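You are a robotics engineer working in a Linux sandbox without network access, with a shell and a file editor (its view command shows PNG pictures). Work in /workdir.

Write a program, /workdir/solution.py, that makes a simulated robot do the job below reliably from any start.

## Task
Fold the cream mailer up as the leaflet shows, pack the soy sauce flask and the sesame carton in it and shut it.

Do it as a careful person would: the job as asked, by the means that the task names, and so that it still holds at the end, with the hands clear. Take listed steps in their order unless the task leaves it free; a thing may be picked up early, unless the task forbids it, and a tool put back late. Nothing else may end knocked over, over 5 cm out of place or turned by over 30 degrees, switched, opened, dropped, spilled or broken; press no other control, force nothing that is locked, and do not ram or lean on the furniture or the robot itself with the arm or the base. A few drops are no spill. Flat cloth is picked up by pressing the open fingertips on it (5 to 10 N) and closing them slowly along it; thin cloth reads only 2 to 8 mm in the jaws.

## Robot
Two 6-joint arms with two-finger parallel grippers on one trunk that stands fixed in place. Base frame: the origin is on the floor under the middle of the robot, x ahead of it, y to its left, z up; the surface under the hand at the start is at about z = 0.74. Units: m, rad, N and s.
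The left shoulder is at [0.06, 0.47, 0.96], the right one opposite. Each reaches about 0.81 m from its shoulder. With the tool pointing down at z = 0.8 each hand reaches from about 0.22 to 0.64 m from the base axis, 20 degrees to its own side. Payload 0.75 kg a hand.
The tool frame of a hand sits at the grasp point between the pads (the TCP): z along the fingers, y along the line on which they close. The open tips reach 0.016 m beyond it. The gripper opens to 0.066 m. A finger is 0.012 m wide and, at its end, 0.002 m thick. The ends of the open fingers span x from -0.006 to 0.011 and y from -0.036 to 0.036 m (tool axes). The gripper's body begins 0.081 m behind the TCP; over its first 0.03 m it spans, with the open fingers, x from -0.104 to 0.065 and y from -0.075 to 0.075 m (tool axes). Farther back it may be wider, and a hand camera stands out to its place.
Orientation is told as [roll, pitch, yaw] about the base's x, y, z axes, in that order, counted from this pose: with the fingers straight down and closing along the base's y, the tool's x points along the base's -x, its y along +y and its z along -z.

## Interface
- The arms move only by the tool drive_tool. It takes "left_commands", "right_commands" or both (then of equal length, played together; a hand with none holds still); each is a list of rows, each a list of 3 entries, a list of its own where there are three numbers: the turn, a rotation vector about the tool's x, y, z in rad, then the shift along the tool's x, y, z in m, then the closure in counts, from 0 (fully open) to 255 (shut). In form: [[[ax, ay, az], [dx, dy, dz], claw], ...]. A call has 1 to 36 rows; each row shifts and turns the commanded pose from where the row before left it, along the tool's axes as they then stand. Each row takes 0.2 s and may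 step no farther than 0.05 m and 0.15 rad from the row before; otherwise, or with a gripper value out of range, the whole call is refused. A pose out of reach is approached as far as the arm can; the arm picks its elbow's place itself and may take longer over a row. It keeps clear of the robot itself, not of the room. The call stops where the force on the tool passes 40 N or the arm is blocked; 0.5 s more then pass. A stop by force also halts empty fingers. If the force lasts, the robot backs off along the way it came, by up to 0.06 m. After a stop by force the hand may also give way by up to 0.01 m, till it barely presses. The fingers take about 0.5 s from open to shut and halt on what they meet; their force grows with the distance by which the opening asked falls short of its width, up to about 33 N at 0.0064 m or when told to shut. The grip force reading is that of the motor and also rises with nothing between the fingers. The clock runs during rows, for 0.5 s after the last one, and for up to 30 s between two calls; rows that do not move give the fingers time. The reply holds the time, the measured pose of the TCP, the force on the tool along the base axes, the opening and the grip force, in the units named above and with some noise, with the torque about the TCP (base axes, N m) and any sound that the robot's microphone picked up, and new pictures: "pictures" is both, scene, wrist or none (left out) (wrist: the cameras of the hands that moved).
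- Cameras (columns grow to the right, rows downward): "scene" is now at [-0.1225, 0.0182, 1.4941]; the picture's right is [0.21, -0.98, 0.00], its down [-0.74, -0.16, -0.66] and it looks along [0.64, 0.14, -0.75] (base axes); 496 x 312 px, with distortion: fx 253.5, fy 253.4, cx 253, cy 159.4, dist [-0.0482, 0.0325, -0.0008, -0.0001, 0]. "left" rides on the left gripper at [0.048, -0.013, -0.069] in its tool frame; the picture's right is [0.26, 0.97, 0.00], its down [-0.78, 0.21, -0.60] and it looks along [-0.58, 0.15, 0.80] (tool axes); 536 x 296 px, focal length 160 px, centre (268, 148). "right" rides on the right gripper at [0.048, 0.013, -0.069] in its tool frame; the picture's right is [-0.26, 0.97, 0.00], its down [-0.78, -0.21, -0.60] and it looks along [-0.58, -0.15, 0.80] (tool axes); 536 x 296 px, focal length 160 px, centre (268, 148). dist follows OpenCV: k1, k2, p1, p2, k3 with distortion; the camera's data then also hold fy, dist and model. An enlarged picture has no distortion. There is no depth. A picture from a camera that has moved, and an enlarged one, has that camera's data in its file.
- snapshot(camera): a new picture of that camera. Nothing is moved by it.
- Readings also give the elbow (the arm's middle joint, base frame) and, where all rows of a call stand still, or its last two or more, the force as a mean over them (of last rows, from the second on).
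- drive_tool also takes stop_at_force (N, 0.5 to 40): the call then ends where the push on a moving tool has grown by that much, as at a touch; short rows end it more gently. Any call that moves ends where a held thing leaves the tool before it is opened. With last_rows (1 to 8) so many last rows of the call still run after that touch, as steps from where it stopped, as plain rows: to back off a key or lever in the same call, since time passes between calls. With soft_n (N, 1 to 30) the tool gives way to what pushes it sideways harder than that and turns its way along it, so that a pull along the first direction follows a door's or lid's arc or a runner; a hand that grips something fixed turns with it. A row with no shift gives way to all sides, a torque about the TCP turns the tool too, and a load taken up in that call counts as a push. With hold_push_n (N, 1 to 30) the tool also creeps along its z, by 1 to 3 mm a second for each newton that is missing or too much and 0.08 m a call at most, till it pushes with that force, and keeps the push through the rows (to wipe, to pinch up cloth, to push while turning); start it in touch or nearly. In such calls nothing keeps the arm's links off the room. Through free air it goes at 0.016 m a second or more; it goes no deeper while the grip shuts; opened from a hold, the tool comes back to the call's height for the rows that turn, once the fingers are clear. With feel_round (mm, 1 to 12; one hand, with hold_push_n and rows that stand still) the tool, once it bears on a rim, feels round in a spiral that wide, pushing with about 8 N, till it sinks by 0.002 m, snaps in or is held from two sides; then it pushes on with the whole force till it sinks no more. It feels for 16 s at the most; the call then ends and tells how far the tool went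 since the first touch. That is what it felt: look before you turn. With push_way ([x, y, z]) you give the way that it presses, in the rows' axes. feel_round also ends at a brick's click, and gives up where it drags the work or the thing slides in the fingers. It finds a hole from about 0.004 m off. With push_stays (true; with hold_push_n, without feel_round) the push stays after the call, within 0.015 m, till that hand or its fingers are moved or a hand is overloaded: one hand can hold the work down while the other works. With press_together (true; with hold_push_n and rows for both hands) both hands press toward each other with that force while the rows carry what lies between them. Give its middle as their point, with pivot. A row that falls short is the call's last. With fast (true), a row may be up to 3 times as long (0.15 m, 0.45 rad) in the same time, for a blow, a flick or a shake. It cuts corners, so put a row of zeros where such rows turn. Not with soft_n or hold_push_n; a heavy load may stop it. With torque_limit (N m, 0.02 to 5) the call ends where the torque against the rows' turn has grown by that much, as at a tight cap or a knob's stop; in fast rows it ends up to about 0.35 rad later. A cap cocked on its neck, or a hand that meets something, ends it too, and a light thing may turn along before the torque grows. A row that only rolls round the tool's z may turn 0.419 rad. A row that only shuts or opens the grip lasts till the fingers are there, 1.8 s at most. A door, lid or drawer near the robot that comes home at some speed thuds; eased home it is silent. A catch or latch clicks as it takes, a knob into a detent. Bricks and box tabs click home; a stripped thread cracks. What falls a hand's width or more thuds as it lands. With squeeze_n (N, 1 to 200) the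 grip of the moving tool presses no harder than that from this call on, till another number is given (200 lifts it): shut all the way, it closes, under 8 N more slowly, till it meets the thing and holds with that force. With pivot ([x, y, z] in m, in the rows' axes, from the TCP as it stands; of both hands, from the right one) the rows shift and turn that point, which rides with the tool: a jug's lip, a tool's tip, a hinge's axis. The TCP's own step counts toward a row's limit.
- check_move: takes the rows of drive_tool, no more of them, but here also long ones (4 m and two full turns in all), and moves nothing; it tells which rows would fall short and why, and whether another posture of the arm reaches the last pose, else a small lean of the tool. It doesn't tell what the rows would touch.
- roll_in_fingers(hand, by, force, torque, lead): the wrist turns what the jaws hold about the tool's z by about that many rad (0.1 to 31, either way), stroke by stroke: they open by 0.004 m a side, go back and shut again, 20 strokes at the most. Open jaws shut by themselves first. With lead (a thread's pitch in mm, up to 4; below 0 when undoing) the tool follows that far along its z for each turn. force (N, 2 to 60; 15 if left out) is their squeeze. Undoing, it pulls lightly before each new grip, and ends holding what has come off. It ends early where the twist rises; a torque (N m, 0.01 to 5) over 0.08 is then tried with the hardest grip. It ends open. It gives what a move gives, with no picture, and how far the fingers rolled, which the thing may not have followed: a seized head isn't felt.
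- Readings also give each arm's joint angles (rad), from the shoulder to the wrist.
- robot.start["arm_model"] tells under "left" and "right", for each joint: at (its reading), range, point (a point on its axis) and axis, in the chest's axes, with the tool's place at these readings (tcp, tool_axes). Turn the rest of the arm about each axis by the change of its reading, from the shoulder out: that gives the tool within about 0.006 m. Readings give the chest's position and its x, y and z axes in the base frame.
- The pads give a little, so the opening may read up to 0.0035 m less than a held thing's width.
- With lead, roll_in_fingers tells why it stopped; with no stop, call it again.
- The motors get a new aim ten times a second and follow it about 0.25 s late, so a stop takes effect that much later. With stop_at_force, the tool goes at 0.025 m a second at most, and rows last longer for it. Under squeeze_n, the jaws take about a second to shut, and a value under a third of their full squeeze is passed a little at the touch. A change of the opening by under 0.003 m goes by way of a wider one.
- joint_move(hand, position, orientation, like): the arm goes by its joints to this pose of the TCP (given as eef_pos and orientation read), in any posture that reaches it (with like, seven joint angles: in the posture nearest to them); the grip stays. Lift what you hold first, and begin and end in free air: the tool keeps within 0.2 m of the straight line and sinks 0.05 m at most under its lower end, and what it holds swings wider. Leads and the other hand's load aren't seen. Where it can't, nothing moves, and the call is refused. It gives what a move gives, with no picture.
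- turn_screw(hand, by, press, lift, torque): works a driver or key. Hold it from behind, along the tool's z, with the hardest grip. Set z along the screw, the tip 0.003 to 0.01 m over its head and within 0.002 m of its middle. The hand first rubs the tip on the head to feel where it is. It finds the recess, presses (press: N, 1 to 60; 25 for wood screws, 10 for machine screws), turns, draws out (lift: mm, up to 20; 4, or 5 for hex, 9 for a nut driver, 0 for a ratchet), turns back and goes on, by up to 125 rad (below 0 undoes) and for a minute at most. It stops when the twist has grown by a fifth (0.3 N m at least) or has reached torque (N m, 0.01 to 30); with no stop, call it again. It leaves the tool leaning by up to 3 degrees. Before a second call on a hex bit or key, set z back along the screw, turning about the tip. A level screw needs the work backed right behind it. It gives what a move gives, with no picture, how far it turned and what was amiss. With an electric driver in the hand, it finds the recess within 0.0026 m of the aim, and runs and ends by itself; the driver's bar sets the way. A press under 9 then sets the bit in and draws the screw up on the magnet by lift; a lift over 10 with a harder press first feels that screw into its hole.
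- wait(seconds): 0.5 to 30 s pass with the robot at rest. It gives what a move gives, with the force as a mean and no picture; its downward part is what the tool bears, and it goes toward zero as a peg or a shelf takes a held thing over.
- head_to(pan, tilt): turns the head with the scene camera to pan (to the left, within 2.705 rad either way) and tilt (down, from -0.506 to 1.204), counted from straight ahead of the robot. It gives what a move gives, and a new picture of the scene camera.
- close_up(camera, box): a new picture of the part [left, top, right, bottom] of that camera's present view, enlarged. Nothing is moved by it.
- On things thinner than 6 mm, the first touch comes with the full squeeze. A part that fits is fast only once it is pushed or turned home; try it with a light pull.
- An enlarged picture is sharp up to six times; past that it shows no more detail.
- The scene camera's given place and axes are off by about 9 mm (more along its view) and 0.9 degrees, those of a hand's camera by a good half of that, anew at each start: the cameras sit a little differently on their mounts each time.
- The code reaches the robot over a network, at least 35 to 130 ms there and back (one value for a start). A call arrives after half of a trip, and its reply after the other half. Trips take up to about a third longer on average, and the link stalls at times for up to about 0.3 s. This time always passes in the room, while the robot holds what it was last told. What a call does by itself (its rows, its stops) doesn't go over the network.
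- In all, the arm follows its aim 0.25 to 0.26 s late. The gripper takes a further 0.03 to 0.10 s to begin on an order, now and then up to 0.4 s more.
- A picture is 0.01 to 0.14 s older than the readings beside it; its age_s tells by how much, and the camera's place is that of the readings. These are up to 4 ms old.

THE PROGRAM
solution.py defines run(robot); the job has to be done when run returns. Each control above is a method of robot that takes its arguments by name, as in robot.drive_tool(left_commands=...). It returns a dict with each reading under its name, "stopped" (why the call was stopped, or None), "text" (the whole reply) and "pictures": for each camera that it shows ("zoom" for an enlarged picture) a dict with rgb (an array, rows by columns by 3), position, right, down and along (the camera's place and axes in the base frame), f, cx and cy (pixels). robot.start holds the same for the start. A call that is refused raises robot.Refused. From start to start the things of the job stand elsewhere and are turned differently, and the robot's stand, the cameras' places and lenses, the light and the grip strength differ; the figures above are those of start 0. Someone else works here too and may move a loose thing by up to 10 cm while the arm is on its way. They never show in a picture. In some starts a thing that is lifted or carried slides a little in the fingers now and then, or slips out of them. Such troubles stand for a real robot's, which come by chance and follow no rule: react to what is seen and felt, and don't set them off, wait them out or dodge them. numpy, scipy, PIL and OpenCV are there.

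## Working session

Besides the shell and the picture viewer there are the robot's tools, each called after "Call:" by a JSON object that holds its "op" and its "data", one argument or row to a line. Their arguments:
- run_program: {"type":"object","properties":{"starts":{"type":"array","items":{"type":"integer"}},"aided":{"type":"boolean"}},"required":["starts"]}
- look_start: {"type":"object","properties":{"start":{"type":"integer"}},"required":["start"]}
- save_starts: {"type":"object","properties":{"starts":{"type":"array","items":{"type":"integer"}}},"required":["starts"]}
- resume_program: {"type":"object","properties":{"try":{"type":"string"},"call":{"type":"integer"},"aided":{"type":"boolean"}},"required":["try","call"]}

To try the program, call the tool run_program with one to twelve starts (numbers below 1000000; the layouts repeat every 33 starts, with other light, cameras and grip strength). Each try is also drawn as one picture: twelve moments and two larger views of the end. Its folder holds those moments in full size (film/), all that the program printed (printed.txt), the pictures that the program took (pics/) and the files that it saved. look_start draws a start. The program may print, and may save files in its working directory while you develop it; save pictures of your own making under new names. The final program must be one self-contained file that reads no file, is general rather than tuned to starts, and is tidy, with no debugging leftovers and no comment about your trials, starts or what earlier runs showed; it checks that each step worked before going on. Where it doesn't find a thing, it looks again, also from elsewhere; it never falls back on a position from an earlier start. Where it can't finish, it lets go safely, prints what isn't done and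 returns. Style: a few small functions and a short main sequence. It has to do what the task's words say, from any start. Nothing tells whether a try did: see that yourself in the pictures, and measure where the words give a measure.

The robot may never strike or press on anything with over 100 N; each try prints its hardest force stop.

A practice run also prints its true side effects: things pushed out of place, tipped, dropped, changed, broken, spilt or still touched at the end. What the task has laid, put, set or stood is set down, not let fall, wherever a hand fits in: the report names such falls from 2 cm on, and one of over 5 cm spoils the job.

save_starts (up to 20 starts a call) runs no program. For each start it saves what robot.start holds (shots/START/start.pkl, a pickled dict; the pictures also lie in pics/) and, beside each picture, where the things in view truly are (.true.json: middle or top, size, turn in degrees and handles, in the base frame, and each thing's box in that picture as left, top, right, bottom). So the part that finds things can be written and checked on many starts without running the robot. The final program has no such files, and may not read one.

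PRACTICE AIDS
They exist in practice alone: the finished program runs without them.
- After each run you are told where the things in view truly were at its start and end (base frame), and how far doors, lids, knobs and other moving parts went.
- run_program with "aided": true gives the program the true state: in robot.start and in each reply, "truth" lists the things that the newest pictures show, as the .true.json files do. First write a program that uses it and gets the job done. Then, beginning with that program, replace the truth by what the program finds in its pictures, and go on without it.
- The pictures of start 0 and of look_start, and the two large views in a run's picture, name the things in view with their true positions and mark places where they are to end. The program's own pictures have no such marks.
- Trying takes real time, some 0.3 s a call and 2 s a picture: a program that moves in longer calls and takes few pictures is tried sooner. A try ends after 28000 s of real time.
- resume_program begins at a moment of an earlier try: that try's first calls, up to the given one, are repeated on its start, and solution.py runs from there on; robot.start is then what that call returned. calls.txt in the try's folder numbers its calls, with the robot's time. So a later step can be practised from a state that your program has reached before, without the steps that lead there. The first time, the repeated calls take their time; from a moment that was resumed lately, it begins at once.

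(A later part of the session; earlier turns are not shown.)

View /tmp/a.png

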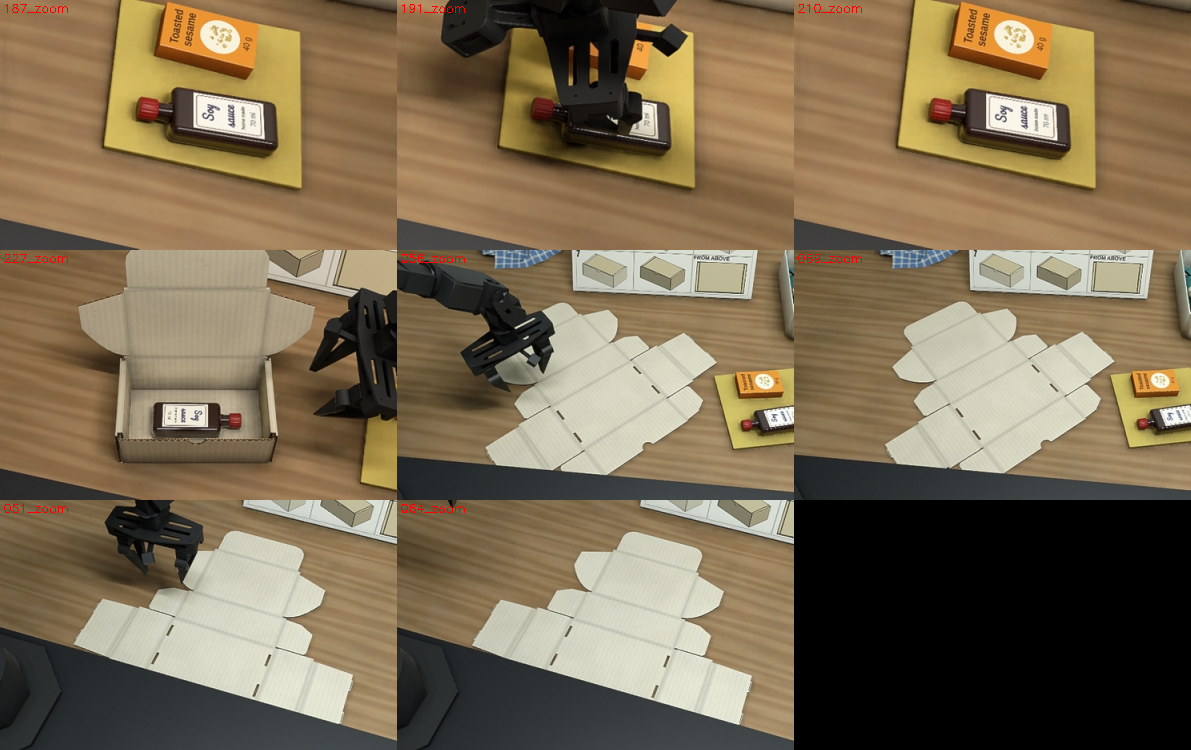

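Call:
{"op": "run_program", "data": {
  "starts": [3003,3004,3005,3007,3009,3010,3014,3016,3018,3019,3021,3026]
}}

```text
start 3003: the program ran to its end; ended at 588 s after 287 calls; force stops 1, the hardest at 40 N; side effects: none; picture: runs/088_start3003/film.png
truly, at the start (base frame, m): cream mailer middle [0.381, 0.134, 0.741], turned -63.0 degrees; soy sauce flask middle [0.408, -0.181, 0.759], turned -7.0 degrees; cream mailer inside top [0.385, 0.136, 0.743], turned -63.0 degrees; sesame carton middle [0.494, -0.194, 0.758], turned -14.0 degrees; cream mailer front wall middle [0.299, 0.092, 0.741], turned to 0.0 degrees (shut 90.0, open 0.0); cream mailer left front ear middle [0.245, 0.201, 0.741], turned to -0.0 degrees (shut 90.0, open 0.0); cream mailer left outer wall middle [0.322, 0.252, 0.741], turned to -0.0 degrees (shut 90.0, open 0.0); cream mailer left wall top middle [0.305, 0.285, 0.741], turned to 0.0 degrees (shut 90.0, open 0.0); cream mailer back wall middle [0.464, 0.176, 0.741], turned to -0.0 degrees (shut 90.0, open 0.0); cream mailer right front ear middle [0.355, -0.015, 0.741], turned to -0.0 degrees (shut 90.0, open 0.0); cream mailer left back ear middle [0.408, 0.284, 0.741], turned to 0.0 degrees (shut 90.0, open 0.0); cream mailer right outer wall middle [0.441, 0.016, 0.741], turned to -0.0 degrees (shut 90.0, open 0.0); cream mailer left inner wall middle [0.288, 0.317, 0.741], turned to 0.0 degrees (shut 90.0, open 0.0); cream mailer right wall top middle [0.458, -0.016, 0.741], turned to 0.0 degrees (shut 90.0, open 0.0); cream mailer right back ear middle [0.517, 0.067, 0.741], turned to 0.0 degrees (shut 90.0, open 0.0); cream mailer lid middle [0.545, 0.217, 0.741], turned to -0.0 degrees (shut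 90.0, open 0.0)
truly, at the end (base frame, m): cream mailer middle [0.347, 0.121, 0.741], turned -76.0 degrees; soy sauce flask middle [0.35, 0.121, 0.754], turned -166.0 degrees; sesame carton middle [0.351, 0.123, 0.775], turned 14.0 degrees; cream mailer left wall top middle [0.324, 0.213, 0.809], turned to 82.1 degrees (shut 90.0, open 0.0); cream mailer left outer wall middle [0.323, 0.216, 0.775], turned to 89.6 degrees (shut 90.0, open 0.0); cream mailer left inner wall middle [0.325, 0.209, 0.776], turned to 97.2 degrees (shut 90.0, open 0.0); cream mailer left lid wing middle [0.328, 0.201, 0.782], turned to 101.1 degrees (shut 90.0, open 0.0); cream mailer left front ear middle [0.289, 0.205, 0.776], turned to 89.5 degrees (shut 90.0, open 0.0); cream mailer lid middle [0.347, 0.121, 0.806], turned to 91.2 degrees (shut 90.0, open 0.0); yellow board middle [0.449, -0.191, 0.744], turned -10.0 degrees; cream mailer back wall middle [0.403, 0.135, 0.775], turned to 91.1 degrees (shut 90.0, open 0.0); cream mailer tuck flap middle [0.292, 0.107, 0.774], turned to 88.4 degrees (shut 90.0, open 0.0); cream mailer front wall middle [0.287, 0.106, 0.775], turned to 85.1 degrees (shut 90.0, open 0.0)
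truly, parts that move: cream mailer front wall turns from 90 (shut) to 0 (open) degrees: 0 at the start, -0.1 to 146.6 on the way, 85.1 at the end; cream mailer left front ear turns from 90 (shut) to 0 (open) degrees: -0 at the start, -22.3 to 160.3 on the way, 89.5 at the end; cream mailer left outer wall turns from 90 (shut) to 0 (open) degrees: -0 at the start, -0 to 90.3 on the way, 89.6 at the end; cream mailer left wall top turns from 90 (shut) to 0 (open) degrees: 0 at the start, -0.2 to 96.5 on the way, 82.1 at the end; cream mailer back wall turns from 90 (shut) to 0 (open) degrees: -0 at the start, -0 to 147 on the way, 91.1 at the end; cream mailer right front ear turns from 90 (shut) to 0 (open) degrees: -0 at the start, -24 to 146.1 on the way, 89.5 at the end; cream mailer left back ear turns from 90 (shut) to 0 (open) degrees: 0 at the start, -24.7 to 152.9 on the way, 89.5 at the end; cream mailer right outer wall turns from 90 (shut) to 0 (open) degrees: -0 at the start, -0.5 to 90.4 on the way, 89.6 at the end
raise_wall: a move was stopped: stopped in row 5 (left hand): the force on the tool passed its limit at 40 N (the readings are from after the stop); the commanded pose is now the measured one

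start 3004: the program ran to its end; ended at 635 s after 306 calls; force stops 0; side effects: none; picture: runs/088_start3004/film.png
truly, at the start (base frame, m): cream mailer middle [0.362, 0.128, 0.741], turned -91.0 degrees; soy sauce flask middle [0.405, -0.341, 0.759], turned 124.0 degrees; cream mailer inside top [0.366, 0.128, 0.743], turned -91.0 degrees; sesame carton middle [0.357, -0.268, 0.758], turned 117.0 degrees; cream mailer front wall middle [0.269, 0.129, 0.741], turned to 0.0 degrees (shut 90.0, open 0.0); cream mailer right inner wall middle [0.36, -0.077, 0.741], turned to 0.0 degrees (shut 90.0, open 0.0); cream mailer back wall middle [0.454, 0.127, 0.741], turned to -0.0 degrees (shut 90.0, open 0.0); cream mailer right wall top middle [0.36, -0.041, 0.741], turned to 0.0 degrees (shut 90.0, open 0.0); cream mailer right outer wall middle [0.36, -0.004, 0.741], turned to -0.0 degrees (shut 90.0, open 0.0); cream mailer right front ear middle [0.269, 0.008, 0.741], turned to -0.0 degrees (shut 90.0, open 0.0); cream mailer left outer wall middle [0.363, 0.26, 0.741], turned to -0.0 degrees (shut 90.0, open 0.0); cream mailer left front ear middle [0.272, 0.25, 0.741], turned to -0.0 degrees (shut 90.0, open 0.0); yellow board middle [0.384, -0.304, 0.744], turned 121.0 degrees; cream mailer right back ear middle [0.452, 0.006, 0.741], turned to 0.0 degrees (shut 90.0, open 0.0); cream mailer left back ear middle [0.454, 0.249, 0.741], turned to 0.0 degrees (shut 90.0, open 0.0); cream mailer left wall top middle [0.363, 0.297, 0.741], turned to 0.0 degrees (shut 90.0, open 0.0)
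truly, at the end (base frame, m): cream mailer middle [0.357, 0.122, 0.741], turned -76.0 degrees; soy sauce flask middle [0.36, 0.122, 0.754], turned 13.0 degrees; cream mailer inside top [0.361, 0.123, 0.743], turned -76.0 degrees; sesame carton middle [0.364, 0.121, 0.775], turned 15.0 degrees; cream mailer left wall top middle [0.334, 0.214, 0.809], turned to 81.1 degrees (shut 90.0, open 0.0); yellow board middle [0.384, -0.304, 0.744], turned 121.0 degrees; cream mailer left outer wall middle [0.333, 0.217, 0.775], turned to 89.7 degrees (shut 90.0, open 0.0); cream mailer left inner wall middle [0.335, 0.211, 0.777], turned to 98.2 degrees (shut 90.0, open 0.0); cream mailer left front ear middle [0.3, 0.206, 0.776], turned to 89.5 degrees (shut 90.0, open 0.0); cream mailer left lid wing middle [0.338, 0.202, 0.782], turned to 101.2 degrees (shut 90.0, open 0.0); cream mailer lid middle [0.358, 0.122, 0.806], turned to 91.2 degrees (shut 90.0, open 0.0); cream mailer back wall middle [0.414, 0.136, 0.775], turned to 91.1 degrees (shut 90.0, open 0.0); cream mailer tuck flap middle [0.302, 0.108, 0.774], turned to 88.4 degrees (shut 90.0, open 0.0); cream mailer front wall middle [0.297, 0.107, 0.775], turned to 85.3 degrees (shut 90.0, open 0.0)
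truly, parts that move: cream mailer front wall turns from 90 (shut) to 0 (open) degrees: 0 at the start, -0.4 to 144 on the way, 85.3 at the end; cream mailer right inner wall turns from 90 (shut) to 0 (open) degrees: 0 at the start, -0.4 to 109.6 on the way, 90 at the end; cream mailer back wall turns from 90 (shut) to 0 (open) degrees: -0 at the start, -0 to 143.6 on the way, 91.1 at the end; cream mailer right wall top turns from 90 (shut) to 0 (open) degrees: 0 at the start, -0.6 to 91.7 on the way, 89.4 at the end; cream mailer right outer wall turns from 90 (shut) to 0 (open) degrees: -0 at the start, -0.4 to 90.4 on the way, 89.6 at the end; cream mailer right front ear turns from 90 (shut) to 0 (open) degrees: -0 at the start, -17.1 to 143.2 on the way, 89.5 at the end; cream mailer left outer wall turns from 90 (shut) to 0 (open) degrees: -0 at the start, -0 to 90.4 on the way, 89.7 at the end; cream mailer left front ear turns from 90 (shut) to 0 (open) degrees: -0 at the start, -16.6 to 159.4 on the way, 89.5 at the end
pack: the soy sauce flask slipped

start 3005: the program ran to its end; ended at 590 s after 283 calls; force stops 1, the hardest at 40 N; side effects: none; picture: runs/088_start3005/film.png
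truly, at the start (base frame, m): cream mailer middle [0.372, 0.175, 0.741], turned -62.0 degrees; soy sauce flask middle [0.397, -0.285, 0.759], turned 99.0 degrees; cream mailer inside top [0.376, 0.177, 0.743], turned -62.0 degrees; sesame carton middle [0.385, -0.199, 0.758], turned 92.0 degrees; yellow board middle [0.394, -0.242, 0.744], turned 96.0 degrees; cream mailer back wall middle [0.454, 0.218, 0.741], turned to -0.0 degrees (shut 90.0, open 0.0); cream mailer front wall middle [0.291, 0.132, 0.741], turned to 0.0 degrees (shut 90.0, open 0.0); cream mailer left outer wall middle [0.31, 0.292, 0.741], turned to -0.0 degrees (shut 90.0, open 0.0); cream mailer left back ear middle [0.396, 0.325, 0.741], turned to 0.0 degrees (shut 90.0, open 0.0); cream mailer left front ear middle [0.235, 0.239, 0.741], turned to -0.0 degrees (shut 90.0, open 0.0); cream mailer left wall top middle [0.293, 0.324, 0.741], turned to 0.0 degrees (shut 90.0, open 0.0); cream mailer right outer wall middle [0.434, 0.058, 0.741], turned to -0.0 degrees (shut 90.0, open 0.0); cream mailer right back ear middle [0.509, 0.111, 0.741], turned to 0.0 degrees (shut 90.0, open 0.0); cream mailer right front ear middle [0.348, 0.025, 0.741], turned to -0.0 degrees (shut 90.0, open 0.0); cream mailer left inner wall middle [0.276, 0.356, 0.741], turned to 0.0 degrees (shut 90.0, open 0.0); cream mailer lid middle [0.534, 0.261, 0.741], turned to -0.0 degrees (shut 90.0, open 0.0)
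truly, at the end (base frame, m): cream mailer middle [0.343, 0.117, 0.741], turned -75.0 degrees; soy sauce flask middle [0.346, 0.12, 0.754], turned 14.0 degrees; cream mailer inside top [0.347, 0.118, 0.743], turned -75.0 degrees; sesame carton middle [0.349, 0.116, 0.775], turned 15.0 degrees; cream mailer left wall top middle [0.318, 0.209, 0.809], turned to 85.9 degrees (shut 90.0, open 0.0); cream mailer left outer wall middle [0.317, 0.212, 0.775], turned to 89.6 degrees (shut 90.0, open 0.0); cream mailer left inner wall middle [0.319, 0.206, 0.776], turned to 93.5 degrees (shut 90.0, open 0.0); cream mailer left lid wing middle [0.322, 0.197, 0.782], turned to 101.2 degrees (shut 90.0, open 0.0); cream mailer left front ear middle [0.283, 0.2, 0.776], turned to 89.5 degrees (shut 90.0, open 0.0); yellow board middle [0.394, -0.242, 0.744], turned 96.0 degrees; cream mailer lid middle [0.343, 0.117, 0.806], turned to 91.2 degrees (shut 90.0, open 0.0); cream mailer back wall middle [0.399, 0.133, 0.775], turned to 91.1 degrees (shut 90.0, open 0.0); cream mailer tuck flap middle [0.289, 0.102, 0.774], turned to 88.3 degrees (shut 90.0, open 0.0); cream mailer front wall middle [0.283, 0.101, 0.775], turned to 84.6 degrees (shut 90.0, open 0.0)
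truly, parts that move: cream mailer back wall turns from 90 (shut) to 0 (open) degrees: -0 at the start, -0 to 146.9 on the way, 91.1 at the end; cream mailer front wall turns from 90 (shut) to 0 (open) degrees: 0 at the start, 0 to 147 on the way, 84.6 at the end; cream mailer left outer wall turns from 90 (shut) to 0 (open) degrees: -0 at the start, -0 to 90.5 on the way, 89.6 at the end; cream mailer left back ear turns from 90 (shut) to 0 (open) degrees: 0 at the start, -25 to 154.1 on the way, 89.5 at the end; cream mailer left front ear turns from 90 (shut) to 0 (open) degrees: -0 at the start, -23.8 to 163.5 on the way, 89.5 at the end; cream mailer left wall top turns from 90 (shut) to 0 (open) degrees: 0 at the start, 0 to 98.7 on the way, 85.9 at the end; cream mailer right outer wall turns from 90 (shut) to 0 (open) degrees: -0 at the start, -0.2 to 90.5 on the way, 89.6 at the end; cream mailer right back ear turns from 90 (shut) to 0 (open) degrees: 0 at the start, -25.8 to 143 on the way, 89.5 at the end
raise_wall: a move was stopped: stopped in row 6 (left hand): the force on the tool passed its limit at 40 N (the readings are from after the stop); the commanded pose is now the measured one

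start 3007: the program ran to its end; ended at 574 s after 276 calls; force stops 0; side effects: none; picture: runs/088_start3007/film.png
truly, at the start (base frame, m): cream mailer middle [0.374, 0.215, 0.741], turned -72.0 degrees; soy sauce flask middle [0.468, -0.222, 0.759], turned -159.0 degrees; cream mailer inside top [0.378, 0.216, 0.743], turned -72.0 degrees; sesame carton middle [0.387, -0.251, 0.758], turned -166.0 degrees; yellow board middle [0.427, -0.233, 0.744], turned -162.0 degrees; cream mailer front wall middle [0.287, 0.186, 0.741], turned to 0.0 degrees (shut 90.0, open 0.0); cream mailer right front ear middle [0.326, 0.071, 0.741], turned to -0.0 degrees (shut 90.0, open 0.0); cream mailer right inner wall middle [0.439, 0.021, 0.741], turned to 0.0 degrees (shut 90.0, open 0.0); cream mailer right outer wall middle [0.416, 0.09, 0.741], turned to -0.0 degrees (shut 90.0, open 0.0); cream mailer right wall top middle [0.428, 0.055, 0.741], turned to 0.0 degrees (shut 90.0, open 0.0); cream mailer back wall middle [0.462, 0.244, 0.741], turned to -0.0 degrees (shut 90.0, open 0.0); cream mailer right back ear middle [0.499, 0.129, 0.741], turned to 0.0 degrees (shut 90.0, open 0.0); cream mailer left front ear middle [0.249, 0.301, 0.741], turned to -0.0 degrees (shut 90.0, open 0.0); cream mailer left outer wall middle [0.333, 0.34, 0.741], turned to -0.0 degrees (shut 90.0, open 0.0); cream mailer left wall top middle [0.321, 0.375, 0.741], turned to 0.0 degrees (shut 90.0, open 0.0); cream mailer left back ear middle [0.422, 0.359, 0.741], turned to 0.0 degrees (shut 90.0, open 0.0)
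truly, at the end (base frame, m): cream mailer middle [0.347, 0.119, 0.741], turned -77.0 degrees; soy sauce flask middle [0.349, 0.121, 0.754], turned -167.0 degrees; cream mailer inside top [0.351, 0.119, 0.743], turned -77.0 degrees; cream mailer left wall top middle [0.326, 0.211, 0.809], turned to 81.4 degrees (shut 90.0, open 0.0); cream mailer left outer wall middle [0.325, 0.215, 0.775], turned to 89.6 degrees (shut 90.0, open 0.0); cream mailer left inner wall middle [0.327, 0.208, 0.777], turned to 97.9 degrees (shut 90.0, open 0.0); cream mailer left front ear middle [0.291, 0.204, 0.776], turned to 89.5 degrees (shut 90.0, open 0.0); cream mailer left lid wing middle [0.33, 0.199, 0.782], turned to 101.3 degrees (shut 90.0, open 0.0); yellow board middle [0.427, -0.233, 0.744], turned -162.0 degrees; cream mailer lid middle [0.347, 0.119, 0.806], turned to 91.2 degrees (shut 90.0, open 0.0); cream mailer back wall middle [0.404, 0.131, 0.775], turned to 91.1 degrees (shut 90.0, open 0.0); cream mailer tuck flap middle [0.292, 0.106, 0.774], turned to 88.4 degrees (shut 90.0, open 0.0); cream mailer front wall middle [0.287, 0.105, 0.775], turned to 85.1 degrees (shut 90.0, open 0.0)
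truly, parts that move: cream mailer front wall turns from 90 (shut) to 0 (open) degrees: 0 at the start, 0 to 143.8 on the way, 85.1 at the end; cream mailer right front ear turns from 90 (shut) to 0 (open) degrees: -0 at the start, -16.8 to 143.1 on the way, 89.5 at the end; cream mailer right inner wall turns from 90 (shut) to 0 (open) degrees: 0 at the start, 0 to 108.7 on the way, 86.1 at the end; cream mailer right outer wall turns from 90 (shut) to 0 (open) degrees: -0 at the start, -0.1 to 90.4 on the way, 89.6 at the end; cream mailer right wall top turns from 90 (shut) to 0 (open) degrees: 0 at the start, -0.5 to 94.4 on the way, 93.3 at the end; cream mailer back wall turns from 90 (shut) to 0 (open) degrees: -0 at the start, -0 to 144 on the way, 91.1 at the end; cream mailer right back ear turns from 90 (shut) to 0 (open) degrees: 0 at the start, -18 to 145.3 on the way, 89.5 at the end; cream mailer left front ear turns from 90 (shut) to 0 (open) degrees: -0 at the start, -16.2 to 157.1 on the way, 89.5 at the end

start 3009: the program ran to its end; ended at 585 s after 285 calls; force stops 0; side effects: none; picture: runs/088_start3009/film.png
truly, at the start (base frame, m): cream mailer middle [0.353, 0.266, 0.741], turned -65.0 degrees; soy sauce flask middle [0.357, -0.132, 0.759], turned -113.0 degrees; cream mailer inside top [0.357, 0.268, 0.743], turned -65.0 degrees; sesame carton middle [0.323, -0.212, 0.758], turned -120.0 degrees; cream mailer right front ear middle [0.322, 0.117, 0.741], turned to -0.0 degrees (shut 90.0, open 0.0); yellow board middle [0.338, -0.17, 0.744], turned -116.0 degrees; cream mailer right inner wall middle [0.44, 0.08, 0.741], turned to 0.0 degrees (shut 90.0, open 0.0); cream mailer right wall top middle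 [0.425, 0.113, 0.741], turned to 0.0 degrees (shut 90.0, open 0.0); cream mailer front wall middle [0.27, 0.227, 0.741], turned to 0.0 degrees (shut 90.0, open 0.0); cream mailer right outer wall middle [0.409, 0.146, 0.741], turned to -0.0 degrees (shut 90.0, open 0.0); cream mailer back wall middle [0.437, 0.305, 0.741], turned to -0.0 degrees (shut 90.0, open 0.0); cream mailer right back ear middle [0.487, 0.195, 0.741], turned to 0.0 degrees (shut 90.0, open 0.0); cream mailer left outer wall middle [0.297, 0.385, 0.741], turned to -0.0 degrees (shut 90.0, open 0.0); cream mailer left front ear middle [0.219, 0.337, 0.741], turned to -0.0 degrees (shut 90.0, open 0.0); cream mailer left back ear middle [0.384, 0.414, 0.741], turned to 0.0 degrees (shut 90.0, open 0.0); cream mailer left wall top middle [0.282, 0.419, 0.741], turned to 0.0 degrees (shut 90.0, open 0.0)
truly, at the end (base frame, m): cream mailer middle [0.358, 0.108, 0.741], turned -76.0 degrees; soy sauce flask middle [0.36, 0.113, 0.754], turned -167.0 degrees; cream mailer inside top [0.362, 0.109, 0.743], turned -76.0 degrees; cream mailer left wall top middle [0.336, 0.201, 0.809], turned to 83.5 degrees (shut 90.0, open 0.0); cream mailer left outer wall middle [0.335, 0.204, 0.775], turned to 89.6 degrees (shut 90.0, open 0.0); cream mailer left inner wall middle [0.337, 0.197, 0.776], turned to 95.8 degrees (shut 90.0, open 0.0); cream mailer left front ear middle [0.301, 0.192, 0.776], turned to 89.5 degrees (shut 90.0, open 0.0); cream mailer left lid wing middle [0.34, 0.188, 0.782], turned to 101.2 degrees (shut 90.0, open 0.0); yellow board middle [0.338, -0.17, 0.744], turned -116.0 degrees; cream mailer lid middle [0.358, 0.108, 0.806], turned to 91.2 degrees (shut 90.0, open 0.0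); cream mailer back wall middle [0.415, 0.122, 0.775], turned to 91.1 degrees (shut 90.0, open 0.0); cream mailer tuck flap middle [0.303, 0.095, 0.774], turned to 88.3 degrees (shut 90.0, open 0.0); cream mailer front wall middle [0.298, 0.094, 0.775], turned to 85.1 degrees (shut 90.0, open 0.0)
truly, parts that move: cream mailer right front ear turns from 90 (shut) to 0 (open) degrees: -0 at the start, -23.3 to 149.8 on the way, 89.5 at the end; cream mailer right inner wall turns from 90 (shut) to 0 (open) degrees: 0 at the start, 0 to 109.5 on the way, 86.2 at the end; cream mailer right wall top turns from 90 (shut) to 0 (open) degrees: 0 at the start, -0.5 to 96.6 on the way, 93.1 at the end; cream mailer front wall turns from 90 (shut) to 0 (open) degrees: 0 at the start, 0 to 146.4 on the way, 85.1 at the end; cream mailer right outer wall turns from 90 (shut) to 0 (open) degrees: -0 at the start, -0.3 to 90.4 on the way, 89.6 at the end; cream mailer back wall turns from 90 (shut) to 0 (open) degrees: -0 at the start, -0 to 146.7 on the way, 91.1 at the end; cream mailer right back ear turns from 90 (shut) to 0 (open) degrees: 0 at the start, -25 to 147.2 on the way, 89.5 at the end; cream mailer left outer wall turns from 90 (shut) to 0 (open) degrees: -0 at the start, -0.2 to 90.3 on the way, 89.6 at the end

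start 3010: the program ran to its end; ended at 569 s after 277 calls; force stops 0; side effects: none; picture: runs/088_start3010/film.png
truly, at the start (base frame, m): cream mailer middle [0.321, 0.211, 0.741], turned -107.0 degrees; soy sauce flask middle [0.392, -0.279, 0.759], turned -145.0 degrees; cream mailer inside top [0.325, 0.21, 0.743], turned -107.0 degrees; sesame carton middle [0.32, -0.327, 0.758], turned -152.0 degrees; cream mailer right outer wall middle [0.281, 0.085, 0.741], turned to -0.0 degrees (shut 90.0, open 0.0); cream mailer back wall middle [0.409, 0.184, 0.741], turned to -0.0 degrees (shut 90.0, open 0.0); cream mailer front wall middle [0.233, 0.239, 0.741], turned to 0.0 degrees (shut 90.0, open 0.0); cream mailer right back ear middle [0.372, 0.068, 0.741], turned to 0.0 degrees (shut 90.0, open 0.0); cream mailer right front ear middle [0.198, 0.123, 0.741], turned to -0.0 degrees (shut 90.0, open 0.0); cream mailer right wall top middle [0.27, 0.05, 0.741], turned to 0.0 degrees (shut 90.0, open 0.0); cream mailer right inner wall middle [0.26, 0.016, 0.741], turned to 0.0 degrees (shut 90.0, open 0.0); cream mailer left outer wall middle [0.36, 0.337, 0.741], turned to -0.0 degrees (shut 90.0, open 0.0); cream mailer left back ear middle [0.444, 0.3, 0.741], turned to 0.0 degrees (shut 90.0, open 0.0); cream mailer lid middle [0.496, 0.157, 0.741], turned to -0.0 degrees (shut 90.0, open 0.0); cream mailer left front ear middle [0.27, 0.354, 0.741], turned to -0.0 degrees (shut 90.0, open 0.0); cream mailer right lid wing middle [0.463, 0.05, 0.741], turned to 0.0 degrees (shut 90.0, open 0.0)
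truly, at the end (base frame, m): cream mailer middle [0.35, 0.113, 0.741], turned -76.0 degrees; soy sauce flask middle [0.355, 0.113, 0.754], turned 14.0 degrees; cream mailer inside top [0.354, 0.114, 0.743], turned -76.0 degrees; sesame carton middle [0.358, 0.114, 0.775], turned -165.0 degrees; cream mailer left wall top middle [0.327, 0.205, 0.809], turned to 82.4 degrees (shut 90.0, open 0.0); yellow board middle [0.355, -0.3, 0.744], turned -148.0 degrees; cream mailer left outer wall middle [0.326, 0.208, 0.775], turned to 89.6 degrees (shut 90.0, open 0.0); cream mailer left back ear middle [0.358, 0.213, 0.773], turned to 89.5 degrees (shut 90.0, open 0.0); cream mailer left inner wall middle [0.328, 0.201, 0.776], turned to 96.9 degrees (shut 90.0, open 0.0); cream mailer left lid wing middle [0.331, 0.192, 0.782], turned to 101.3 degrees (shut 90.0, open 0.0); cream mailer left front ear middle [0.292, 0.196, 0.776], turned to 89.5 degrees (shut 90.0, open 0.0); cream mailer lid middle [0.351, 0.113, 0.806], turned to 91.2 degrees (shut 90.0, open 0.0); cream mailer back wall middle [0.407, 0.127, 0.775], turned to 91.1 degrees (shut 90.0, open 0.0); cream mailer tuck flap middle [0.296, 0.099, 0.774], turned to 88.3 degrees (shut 90.0, open 0.0); cream mailer front wall middle [0.29, 0.097, 0.775], turned to 84.7 degrees (shut 90.0, open 0.0); teal t-shirt middle [0.637, -0.335, 0.781]
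truly, parts that move: cream mailer right outer wall turns from 90 (shut) to 0 (open) degrees: -0 at the start, -0.1 to 90.4 on the way, 89.6 at the end; cream mailer back wall turns from 90 (shut) to 0 (open) degrees: -0 at the start, -0 to 144.8 on the way, 91.1 at the end; cream mailer front wall turns from 90 (shut) to 0 (open) degrees: 0 at the start, -0.2 to 145.1 on the way, 84.7 at the end; cream mailer right back ear turns from 90 (shut) to 0 (open) degrees: 0 at the start, -19.9 to 142.5 on the way, 89.5 at the end; cream mailer right front ear turns from 90 (shut) to 0 (open) degrees: -0 at the start, -20 to 145.7 on the way, 89.5 at the end; cream mailer right wall top turns from 90 (shut) to 0 (open) degrees: 0 at the start, -0.5 to 97.1 on the way, 92.7 at the end; cream mailer right inner wall turns from 90 (shut) to 0 (open) degrees: 0 at the start, -0.3 to 109.3 on the way, 86.7 at the end; cream mailer left outer wall turns from 90 (shut) to 0 (open) degrees: -0 at the start, -0 to 90.5 on the way, 89.6 at the end

start 3014: the program ran to its end; ended at 577 s after 282 calls; force stops 1, the hardest at 40 N; side effects: none; picture: runs/088_start3014/film.png
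truly, at the start (base frame, m): cream mailer middle [0.345, 0.142, 0.741], turned -69.0 degrees; soy sauce flask middle [0.33, -0.306, 0.759], turned 91.0 degrees; cream mailer inside top [0.349, 0.144, 0.743], turned -69.0 degrees; sesame carton middle [0.329, -0.22, 0.758], turned 84.0 degrees; cream mailer back wall middle [0.432, 0.175, 0.741], turned to -0.0 degrees (shut 90.0, open 0.0); cream mailer left back ear middle [0.388, 0.288, 0.741], turned to 0.0 degrees (shut 90.0, open 0.0); cream mailer left outer wall middle [0.299, 0.266, 0.741], turned to -0.0 degrees (shut 90.0, open 0.0); cream mailer front wall middle [0.259, 0.11, 0.741], turned to 0.0 degrees (shut 90.0, open 0.0); cream mailer right back ear middle [0.474, 0.061, 0.741], turned to 0.0 degrees (shut 90.0, open 0.0); cream mailer lid middle [0.517, 0.207, 0.741], turned to -0.0 degrees (shut 90.0, open 0.0); cream mailer right outer wall middle [0.392, 0.019, 0.741], turned to -0.0 degrees (shut 90.0, open 0.0); cream mailer left wall top middle [0.286, 0.3, 0.741], turned to 0.0 degrees (shut 90.0, open 0.0); cream mailer left front ear middle [0.217, 0.223, 0.741], turned to -0.0 degrees (shut 90.0, open 0.0); cream mailer left lid wing middle [0.478, 0.312, 0.741], turned to 0.0 degrees (shut 90.0, open 0.0); cream mailer right wall top middle [0.405, -0.016, 0.741], turned to 0.0 degrees (shut 90.0, open 0.0); cream mailer right front ear middle [0.303, -0.003, 0.741], turned to -0.0 degrees (shut 90.0, open 0.0)
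truly, at the end (base frame, m): cream mailer middle [0.348, 0.121, 0.741], turned -75.0 degrees; soy sauce flask middle [0.35, 0.124, 0.754], turned 16.0 degrees; cream mailer inside top [0.352, 0.122, 0.743], turned -75.0 degrees; sesame carton middle [0.354, 0.121, 0.775], turned 15.0 degrees; cream mailer left wall top middle [0.323, 0.213, 0.809], turned to 82.1 degrees (shut 90.0, open 0.0); yellow board middle [0.332, -0.264, 0.744], turned 88.0 degrees; cream mailer left outer wall middle [0.322, 0.216, 0.775], turned to 89.6 degrees (shut 90.0, open 0.0); cream mailer left inner wall middle [0.324, 0.209, 0.776], turned to 97.2 degrees (shut 90.0, open 0.0); cream mailer left lid wing middle [0.326, 0.203, 0.781], turned to 93.8 degrees (shut 90.0, open 0.0); cream mailer left front ear middle [0.289, 0.203, 0.776], turned to 89.5 degrees (shut 90.0, open 0.0); cream mailer lid middle [0.348, 0.121, 0.806], turned to 91.2 degrees (shut 90.0, open 0.0); cream mailer back wall middle [0.404, 0.136, 0.775], turned to 91.1 degrees (shut 90.0, open 0.0); cream mailer tuck flap middle [0.293, 0.106, 0.774], turned to 88.4 degrees (shut 90.0, open 0.0); cream mailer front wall middle [0.288, 0.105, 0.775], turned to 85.1 degrees (shut 90.0, open 0.0)
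truly, parts that move: cream mailer back wall turns from 90 (shut) to 0 (open) degrees: -0 at the start, -0.1 to 145.2 on the way, 91.1 at the end; cream mailer left back ear turns from 90 (shut) to 0 (open) degrees: 0 at the start, -20.8 to 152.6 on the way, 89.5 at the end; cream mailer left outer wall turns from 90 (shut) to 0 (open) degrees: -0 at the start, -0 to 90.3 on the way, 89.6 at the end; cream mailer front wall turns from 90 (shut) to 0 (open) degrees: 0 at the start, 0 to 145.5 on the way, 85.1 at the end; cream mailer right back ear turns from 90 (shut) to 0 (open) degrees: 0 at the start, -20.9 to 143.8 on the way, 89.5 at the end; cream mailer lid turns from 90 (shut) to 0 (open) degrees: -0 at the start, -2.3 to 91.2 on the way, 91.2 at the end; cream mailer right outer wall turns from 90 (shut) to 0 (open) degrees: -0 at the start, -0.5 to 90.4 on the way, 89.6 at the end; cream mailer left wall top turns from 90 (shut) to 0 (open) degrees: 0 at the start, 0 to 93.9 on the way, 82.1 at the end
raise_wall: a move was stopped: stopped in row 5 (left hand): the force on the tool passed its limit at 40 N (the readings are from after the stop); the commanded pose is now the measured one

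start 3016: the program ran to its end; ended at 718 s after 339 calls; force stops 2, the hardest at 40 N; side effects: none; picture: runs/088_start3016/film.png
truly, at the start (base frame, m): cream mailer middle [0.346, 0.24, 0.741], turned -115.0 degrees; soy sauce flask middle [0.361, -0.224, 0.759], turned -10.0 degrees; cream mailer inside top [0.35, 0.238, 0.743], turned -115.0 degrees; sesame carton middle [0.446, -0.24, 0.758], turned -17.0 degrees; cream mailer right inner wall middle [0.26, 0.054, 0.741], turned to 0.0 degrees (shut 90.0, open 0.0); cream mailer right back ear middle [0.378, 0.092, 0.741], turned to 0.0 degrees (shut 90.0, open 0.0); cream mailer right wall top middle [0.276, 0.087, 0.741], turned to 0.0 degrees (shut 90.0, open 0.0); cream mailer right lid wing middle [0.466, 0.061, 0.741], turned to 0.0 degrees (shut 90.0, open 0.0); yellow board middle [0.402, -0.235, 0.744], turned -13.0 degrees; cream mailer back wall middle [0.431, 0.201, 0.741], turned to -0.0 degrees (shut 90.0, open 0.0); cream mailer left back ear middle [0.48, 0.312, 0.741], turned to 0.0 degrees (shut 90.0, open 0.0); cream mailer right outer wall middle [0.291, 0.12, 0.741], turned to -0.0 degrees (shut 90.0, open 0.0); cream mailer left outer wall middle [0.402, 0.36, 0.741], turned to -0.0 degrees (shut 90.0, open 0.0); cream mailer left wall top middle [0.417, 0.393, 0.741], turned to 0.0 degrees (shut 90.0, open 0.0); cream mailer lid middle [0.513, 0.163, 0.741], turned to -0.0 degrees (shut 90.0, open 0.0); cream mailer left lid wing middle [0.56, 0.265, 0.741], turned to 0.0 degrees (shut 90.0, open 0.0)
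truly, at the end (base frame, m): cream mailer middle [0.345, 0.107, 0.741], turned -76.0 degrees; soy sauce flask middle [0.347, 0.111, 0.754], turned -165.0 degrees; sesame carton middle [0.348, 0.108, 0.775], turned 14.0 degrees; cream mailer left wall top middle [0.321, 0.199, 0.809], turned to 82.8 degrees (shut 90.0, open 0.0); cream mailer left outer wall middle [0.32, 0.202, 0.775], turned to 89.6 degrees (shut 90.0, open 0.0); cream mailer left back ear middle [0.352, 0.207, 0.773], turned to 89.5 degrees (shut 90.0, open 0.0); cream mailer left inner wall middle [0.322, 0.195, 0.776], turned to 96.5 degrees (shut 90.0, open 0.0); cream mailer left lid wing middle [0.325, 0.187, 0.782], turned to 101.3 degrees (shut 90.0, open 0.0); cream mailer left front ear middle [0.286, 0.19, 0.776], turned to 89.5 degrees (shut 90.0, open 0.0); yellow board middle [0.402, -0.235, 0.744], turned -13.0 degrees; cream mailer lid middle [0.345, 0.107, 0.806], turned to 91.2 degrees (shut 90.0, open 0.0); cream mailer back wall middle [0.401, 0.121, 0.775], turned to 91.1 degrees (shut 90.0, open 0.0); cream mailer tuck flap middle [0.29, 0.093, 0.774], turned to 88.3 degrees (shut 90.0, open 0.0); cream mailer front wall middle [0.284, 0.091, 0.775], turned to 84.3 degrees (shut 90.0, open 0.0)
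truly, parts that move: cream mailer right inner wall turns from 90 (shut) to 0 (open) degrees: 0 at the start, 0 to 109.6 on the way, 90.8 at the end; cream mailer right back ear turns from 90 (shut) to 0 (open) degrees: 0 at the start, -19.6 to 142.9 on the way, 89.5 at the end; cream mailer right wall top turns from 90 (shut) to 0 (open) degrees: 0 at the start, -0.6 to 89.5 on the way, 88.5 at the end; cream mailer right lid wing turns from 90 (shut) to 0 (open) degrees: 0 at the start, -1.7 to 172 on the way, 103.2 at the end; cream mailer back wall turns from 90 (shut) to 0 (open) degrees: -0 at the start, -0.1 to 144.6 on the way, 91.1 at the end; cream mailer left back ear turns from 90 (shut) to 0 (open) degrees: 0 at the start, -19.4 to 151.8 on the way, 89.5 at the end; cream mailer right outer wall turns from 90 (shut) to 0 (open) degrees: -0 at the start, -0.2 to 90.4 on the way, 89.6 at the end; cream mailer left outer wall turns from 90 (shut) to 0 (open) degrees: -0 at the start, -17.5 to 90.2 on the way, 89.6 at the end
raise_wall: a move was stopped: stopped in row 5 (left hand): the force on the tool passed its limit at 40 N (the readings are from after the stop); the commanded pose is now the measured one
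raise_wall: the back wall does not stand
raise_wall: a move was stopped: stopped in row 5 (left hand): the force on the tool passed its limit at 40 N (the readings are from after the stop); the commanded pose is now the measured one
raise_left_side: the left side panel is not in the jaws

start 3018: the program ran to its end; ended at 568 s after 275 calls; force stops 0; side effects: none; picture: runs/088_start3018/film.png
truly, at the start (base frame, m): cream mailer middle [0.319, 0.122, 0.741], turned -62.0 degrees; soy sauce flask middle [0.431, -0.308, 0.759], turned 77.0 degrees; cream mailer inside top [0.322, 0.124, 0.743], turned -62.0 degrees; sesame carton middle [0.452, -0.224, 0.758], turned 70.0 degrees; cream mailer back wall middle [0.401, 0.165, 0.741], turned to -0.0 degrees (shut 90.0, open 0.0); cream mailer front wall middle [0.237, 0.079, 0.741], turned to 0.0 degrees (shut 90.0, open 0.0); cream mailer left outer wall middle [0.257, 0.239, 0.741], turned to -0.0 degrees (shut 90.0, open 0.0); cream mailer left back ear middle [0.343, 0.272, 0.741], turned to 0.0 degrees (shut 90.0, open 0.0); cream mailer right outer wall middle [0.38, 0.005, 0.741], turned to -0.0 degrees (shut 90.0, open 0.0); cream mailer left front ear middle [0.181, 0.187, 0.741], turned to -0.0 degrees (shut 90.0, open 0.0); cream mailer left wall top middle [0.24, 0.271, 0.741], turned to 0.0 degrees (shut 90.0, open 0.0); cream mailer right back ear middle [0.456, 0.057, 0.741], turned to 0.0 degrees (shut 90.0, open 0.0); cream mailer lid middle [0.481, 0.208, 0.741], turned to -0.0 degrees (shut 90.0, open 0.0); cream mailer right front ear middle [0.295, -0.028, 0.741], turned to -0.0 degrees (shut 90.0, open 0.0); cream mailer right wall top middle [0.398, -0.027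, 0.741], turned to 0.0 degrees (shut 90.0, open 0.0); cream mailer left inner wall middle [0.223, 0.303, 0.741], turned to 0.0 degrees (shut 90.0, open 0.0)
truly, at the end (base frame, m): cream mailer middle [0.358, 0.124, 0.741], turned -78.0 degrees; soy sauce flask middle [0.36, 0.128, 0.754], turned 12.0 degrees; cream mailer inside top [0.362, 0.125, 0.743], turned -78.0 degrees; sesame carton middle [0.362, 0.124, 0.775], turned -166.0 degrees; cream mailer left wall top middle [0.338, 0.217, 0.809], turned to 84.2 degrees (shut 90.0, open 0.0); cream mailer left outer wall middle [0.337, 0.221, 0.775], turned to 89.6 degrees (shut 90.0, open 0.0); cream mailer left inner wall middle [0.339, 0.214, 0.776], turned to 95.2 degrees (shut 90.0, open 0.0); cream mailer left front ear middle [0.303, 0.21, 0.776], turned to 89.5 degrees (shut 90.0, open 0.0); cream mailer left lid wing middle [0.341, 0.205, 0.782], turned to 101.3 degrees (shut 90.0, open 0.0); yellow board middle [0.444, -0.268, 0.744], turned 74.0 degrees; cream mailer lid middle [0.358, 0.124, 0.806], turned to 91.2 degrees (shut 90.0, open 0.0); cream mailer back wall middle [0.415, 0.137, 0.775], turned to 91.1 degrees (shut 90.0, open 0.0); cream mailer tuck flap middle [0.303, 0.112, 0.774], turned to 88.3 degrees (shut 90.0, open 0.0); cream mailer front wall middle [0.298, 0.111, 0.775], turned to 85.0 degrees (shut 90.0, open 0.0)
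truly, parts that move: cream mailer back wall turns from 90 (shut) to 0 (open) degrees: -0 at the start, -0 to 146.8 on the way, 91.1 at the end; cream mailer front wall turns from 90 (shut) to 0 (open) degrees: 0 at the start, -0.2 to 147.1 on the way, 85 at the end; cream mailer left outer wall turns from 90 (shut) to 0 (open) degrees: -0 at the start, -0 to 90.4 on the way, 89.6 at the end; cream mailer left back ear turns from 90 (shut) to 0 (open) degrees: 0 at the start, -24.4 to 153.4 on the way, 89.5 at the end; cream mailer right outer wall turns from 90 (shut) to 0 (open) degrees: -0 at the start, -0.5 to 90.4 on the way, 89.6 at the end; cream mailer left front ear turns from 90 (shut) to 0 (open) degrees: -0 at the start, -23.8 to 162.8 on the way, 89.5 at the end; cream mailer left wall top turns from 90 (shut) to 0 (open) degrees: 0 at the start, 0 to 97.9 on the way, 84.2 at the end; cream mailer right back ear turns from 90 (shut) to 0 (open) degrees: 0 at the start, -25.4 to 142.8 on the way, 89.5 at the end

start 3019: the program ran to its end; ended at 581 s after 275 calls; force stops 0; side effects: none; picture: runs/088_start3019/film.png
truly, at the start (base frame, m): cream mailer middle [0.359, 0.13, 0.741], turned -71.0 degrees; soy sauce flask middle [0.403, -0.256, 0.759], turned 170.0 degrees; cream mailer inside top [0.363, 0.131, 0.743], turned -71.0 degrees; sesame carton middle [0.317, -0.24, 0.758], turned 163.0 degrees; cream mailer front wall middle [0.272, 0.099, 0.741], turned to 0.0 degrees (shut 90.0, open 0.0); yellow board middle [0.361, -0.245, 0.744], turned 167.0 degrees; cream mailer back wall middle [0.446, 0.161, 0.741], turned to -0.0 degrees (shut 90.0, open 0.0); cream mailer left outer wall middle [0.315, 0.254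, 0.741], turned to -0.0 degrees (shut 90.0, open 0.0); cream mailer left front ear middle [0.233, 0.214, 0.741], turned to -0.0 degrees (shut 90.0, open 0.0); cream mailer right outer wall middle [0.403, 0.005, 0.741], turned to -0.0 degrees (shut 90.0, open 0.0); cream mailer right front ear middle [0.313, -0.015, 0.741], turned to -0.0 degrees (shut 90.0, open 0.0); cream mailer left back ear middle [0.405, 0.274, 0.741], turned to 0.0 degrees (shut 90.0, open 0.0); cream mailer right inner wall middle [0.427, -0.064, 0.741], turned to 0.0 degrees (shut 90.0, open 0.0); cream mailer left wall top middle [0.303, 0.289, 0.741], turned to 0.0 degrees (shut 90.0, open 0.0); cream mailer right back ear middle [0.485, 0.046, 0.741], turned to 0.0 degrees (shut 90.0, open 0.0); cream mailer right wall top middle [0.415, -0.029, 0.741], turned to 0.0 degrees (shut 90.0, open 0.0)
truly, at the end (base frame, m): cream mailer middle [0.351, 0.109, 0.741], turned -74.0 degrees; soy sauce flask middle [0.354, 0.107, 0.754], turned 17.0 degrees; cream mailer inside top [0.355, 0.11, 0.743], turned -74.0 degrees; sesame carton middle [0.356, 0.108, 0.775], turned 17.0 degrees; cream mailer left wall top middle [0.325, 0.201, 0.809], turned to 83.7 degrees (shut 90.0, open 0.0); yellow board middle [0.361, -0.245, 0.744], turned 167.0 degrees; cream mailer left outer wall middle [0.324, 0.204, 0.775], turned to 89.6 degrees (shut 90.0, open 0.0); cream mailer left inner wall middle [0.326, 0.197, 0.776], turned to 95.7 degrees (shut 90.0, open 0.0); cream mailer left lid wing middle [0.329, 0.189, 0.782], turned to 101.2 degrees (shut 90.0, open 0.0); cream mailer left front ear middle [0.291, 0.191, 0.776], turned to 89.5 degrees (shut 90.0, open 0.0); cream mailer lid middle [0.351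, 0.109, 0.806], turned to 91.2 degrees (shut 90.0, open 0.0); cream mailer back wall middle [0.407, 0.125, 0.775], turned to 91.1 degrees (shut 90.0, open 0.0); cream mailer tuck flap middle [0.296, 0.094, 0.774], turned to 88.3 degrees (shut 90.0, open 0.0); cream mailer front wall middle [0.291, 0.092, 0.775], turned to 84.5 degrees (shut 90.0, open 0.0)
truly, parts that move: cream mailer front wall turns from 90 (shut) to 0 (open) degrees: 0 at the start, -0.1 to 144.7 on the way, 84.5 at the end; cream mailer back wall turns from 90 (shut) to 0 (open) degrees: -0 at the start, -0.2 to 144.3 on the way, 91.1 at the end; cream mailer left outer wall turns from 90 (shut) to 0 (open) degrees: -0 at the start, -0 to 90.4 on the way, 89.6 at the end; cream mailer left front ear turns from 90 (shut) to 0 (open) degrees: -0 at the start, -18.5 to 163 on the way, 89.5 at the end; cream mailer right outer wall turns from 90 (shut) to 0 (open) degrees: -0 at the start, -0 to 90.4 on the way, 89.6 at the end; cream mailer right front ear turns from 90 (shut) to 0 (open) degrees: -0 at the start, -18.9 to 141.6 on the way, 89.5 at the end; cream mailer left back ear turns from 90 (shut) to 0 (open) degrees: 0 at the start, -18.9 to 150.5 on the way, 89.5 at the end; cream mailer right inner wall turns from 90 (shut) to 0 (open) degrees: 0 at the start, -0.2 to 109.3 on the way, 89.7 at the end

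start 3021: the program ran to its end; ended at 578 s after 280 calls; force stops 0; side effects: none; picture: runs/088_start3021/film.png
truly, at the start (base frame, m): cream mailer middle [0.337, 0.267, 0.741], turned -102.0 degrees; soy sauce flask middle [0.431, -0.107, 0.759], turned 165.0 degrees; cream mailer inside top [0.34, 0.266, 0.743], turned -102.0 degrees; sesame carton middle [0.347, -0.084, 0.758], turned 158.0 degrees; cream mailer left outer wall middle [0.365, 0.396, 0.741], turned to -0.0 degrees (shut 90.0, open 0.0); cream mailer left wall top middle [0.372, 0.432, 0.741], turned to 0.0 degrees (shut 90.0, open 0.0); cream mailer left inner wall middle [0.38, 0.467, 0.741], turned to 0.0 degrees (shut 90.0, open 0.0); cream mailer left back ear middle [0.451, 0.366, 0.741], turned to 0.0 degrees (shut 90.0, open 0.0); cream mailer left front ear middle [0.273, 0.405, 0.741], turned to -0.0 degrees (shut 90.0, open 0.0); cream mailer back wall middle [0.427, 0.247, 0.741], turned to -0.0 degrees (shut 90.0, open 0.0); cream mailer left lid wing middle [0.54, 0.337, 0.741], turned to 0.0 degrees (shut 90.0, open 0.0); cream mailer front wall middle [0.246, 0.286, 0.741], turned to 0.0 degrees (shut 90.0, open 0.0); cream mailer right inner wall middle [0.293, 0.066, 0.741], turned to 0.0 degrees (shut 90.0, open 0.0); cream mailer right wall top middle [0.301, 0.102, 0.741], turned to 0.0 degrees (shut 90.0, open 0.0); yellow board middle [0.39, -0.093, 0.744], turned 162.0 degrees; cream mailer lid middle [0.516, 0.228, 0.741], turned to -0.0 degrees (shut 90.0, open 0.0)
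truly, at the end (base frame, m): cream mailer middle [0.319, 0.151, 0.741], turned -71.0 degrees; soy sauce flask middle [0.32, 0.156, 0.754], turned -161.0 degrees; sesame carton middle [0.325, 0.152, 0.775], turned 21.0 degrees; cream mailer left wall top middle [0.287, 0.24, 0.809], turned to 86.4 degrees (shut 90.0, open 0.0); cream mailer left back ear middle [0.317, 0.251, 0.773], turned to 89.5 degrees (shut 90.0, open 0.0); cream mailer left outer wall middle [0.286, 0.244, 0.775], turned to 89.6 degrees (shut 90.0, open 0.0); cream mailer left inner wall middle [0.288, 0.237, 0.776], turned to 93.0 degrees (shut 90.0, open 0.0); cream mailer left lid wing middle [0.292, 0.228, 0.782], turned to 101.2 degrees (shut 90.0, open 0.0); cream mailer left front ear middle [0.253, 0.228, 0.776], turned to 89.5 degrees (shut 90.0, open 0.0); cream mailer lid middle [0.319, 0.151, 0.806], turned to 91.2 degrees (shut 90.0, open 0.0); cream mailer back wall middle [0.374, 0.17, 0.775], turned to 91.1 degrees (shut 90.0, open 0.0); cream mailer tuck flap middle [0.265, 0.132, 0.774], turned to 88.3 degrees (shut 90.0, open 0.0); cream mailer front wall middle [0.26, 0.13, 0.775], turned to 85.1 degrees (shut 90.0, open 0.0); cream mailer right wall top middle [0.35, 0.061, 0.808], turned to 93.0 degrees (shut 90.0, open 0.0); cream mailer right lid wing middle [0.346, 0.074, 0.782], turned to 103.2 degrees (shut 90.0, open 0.0)
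truly, parts that move: cream mailer left outer wall turns from 90 (shut) to 0 (open) degrees: -0 at the start, -0 to 90.3 on the way, 89.6 at the end; cream mailer left wall top turns from 90 (shut) to 0 (open) degrees: 0 at the start, -0.2 to 98.9 on the way, 86.4 at the end; cream mailer left inner wall turns from 90 (shut) to 0 (open) degrees: 0 at the start, 0 to 109.3 on the way, 93 at the end; cream mailer left back ear turns from 90 (shut) to 0 (open) degrees: 0 at the start, -24.1 to 151.3 on the way, 89.5 at the end; cream mailer left front ear turns from 90 (shut) to 0 (open) degrees: -0 at the start, -22.4 to 154.9 on the way, 89.5 at the end; cream mailer back wall turns from 90 (shut) to 0 (open) degrees: -0 at the start, -0 to 146.7 on the way, 91.1 at the end; cream mailer left lid wing turns from 90 (shut) to 0 (open) degrees: 0 at the start, -13.6 to 172 on the way, 101.2 at the end; cream mailer front wall turns from 90 (shut) to 0 (open) degrees: 0 at the start, 0 to 146.5 on the way, 85.1 at the end

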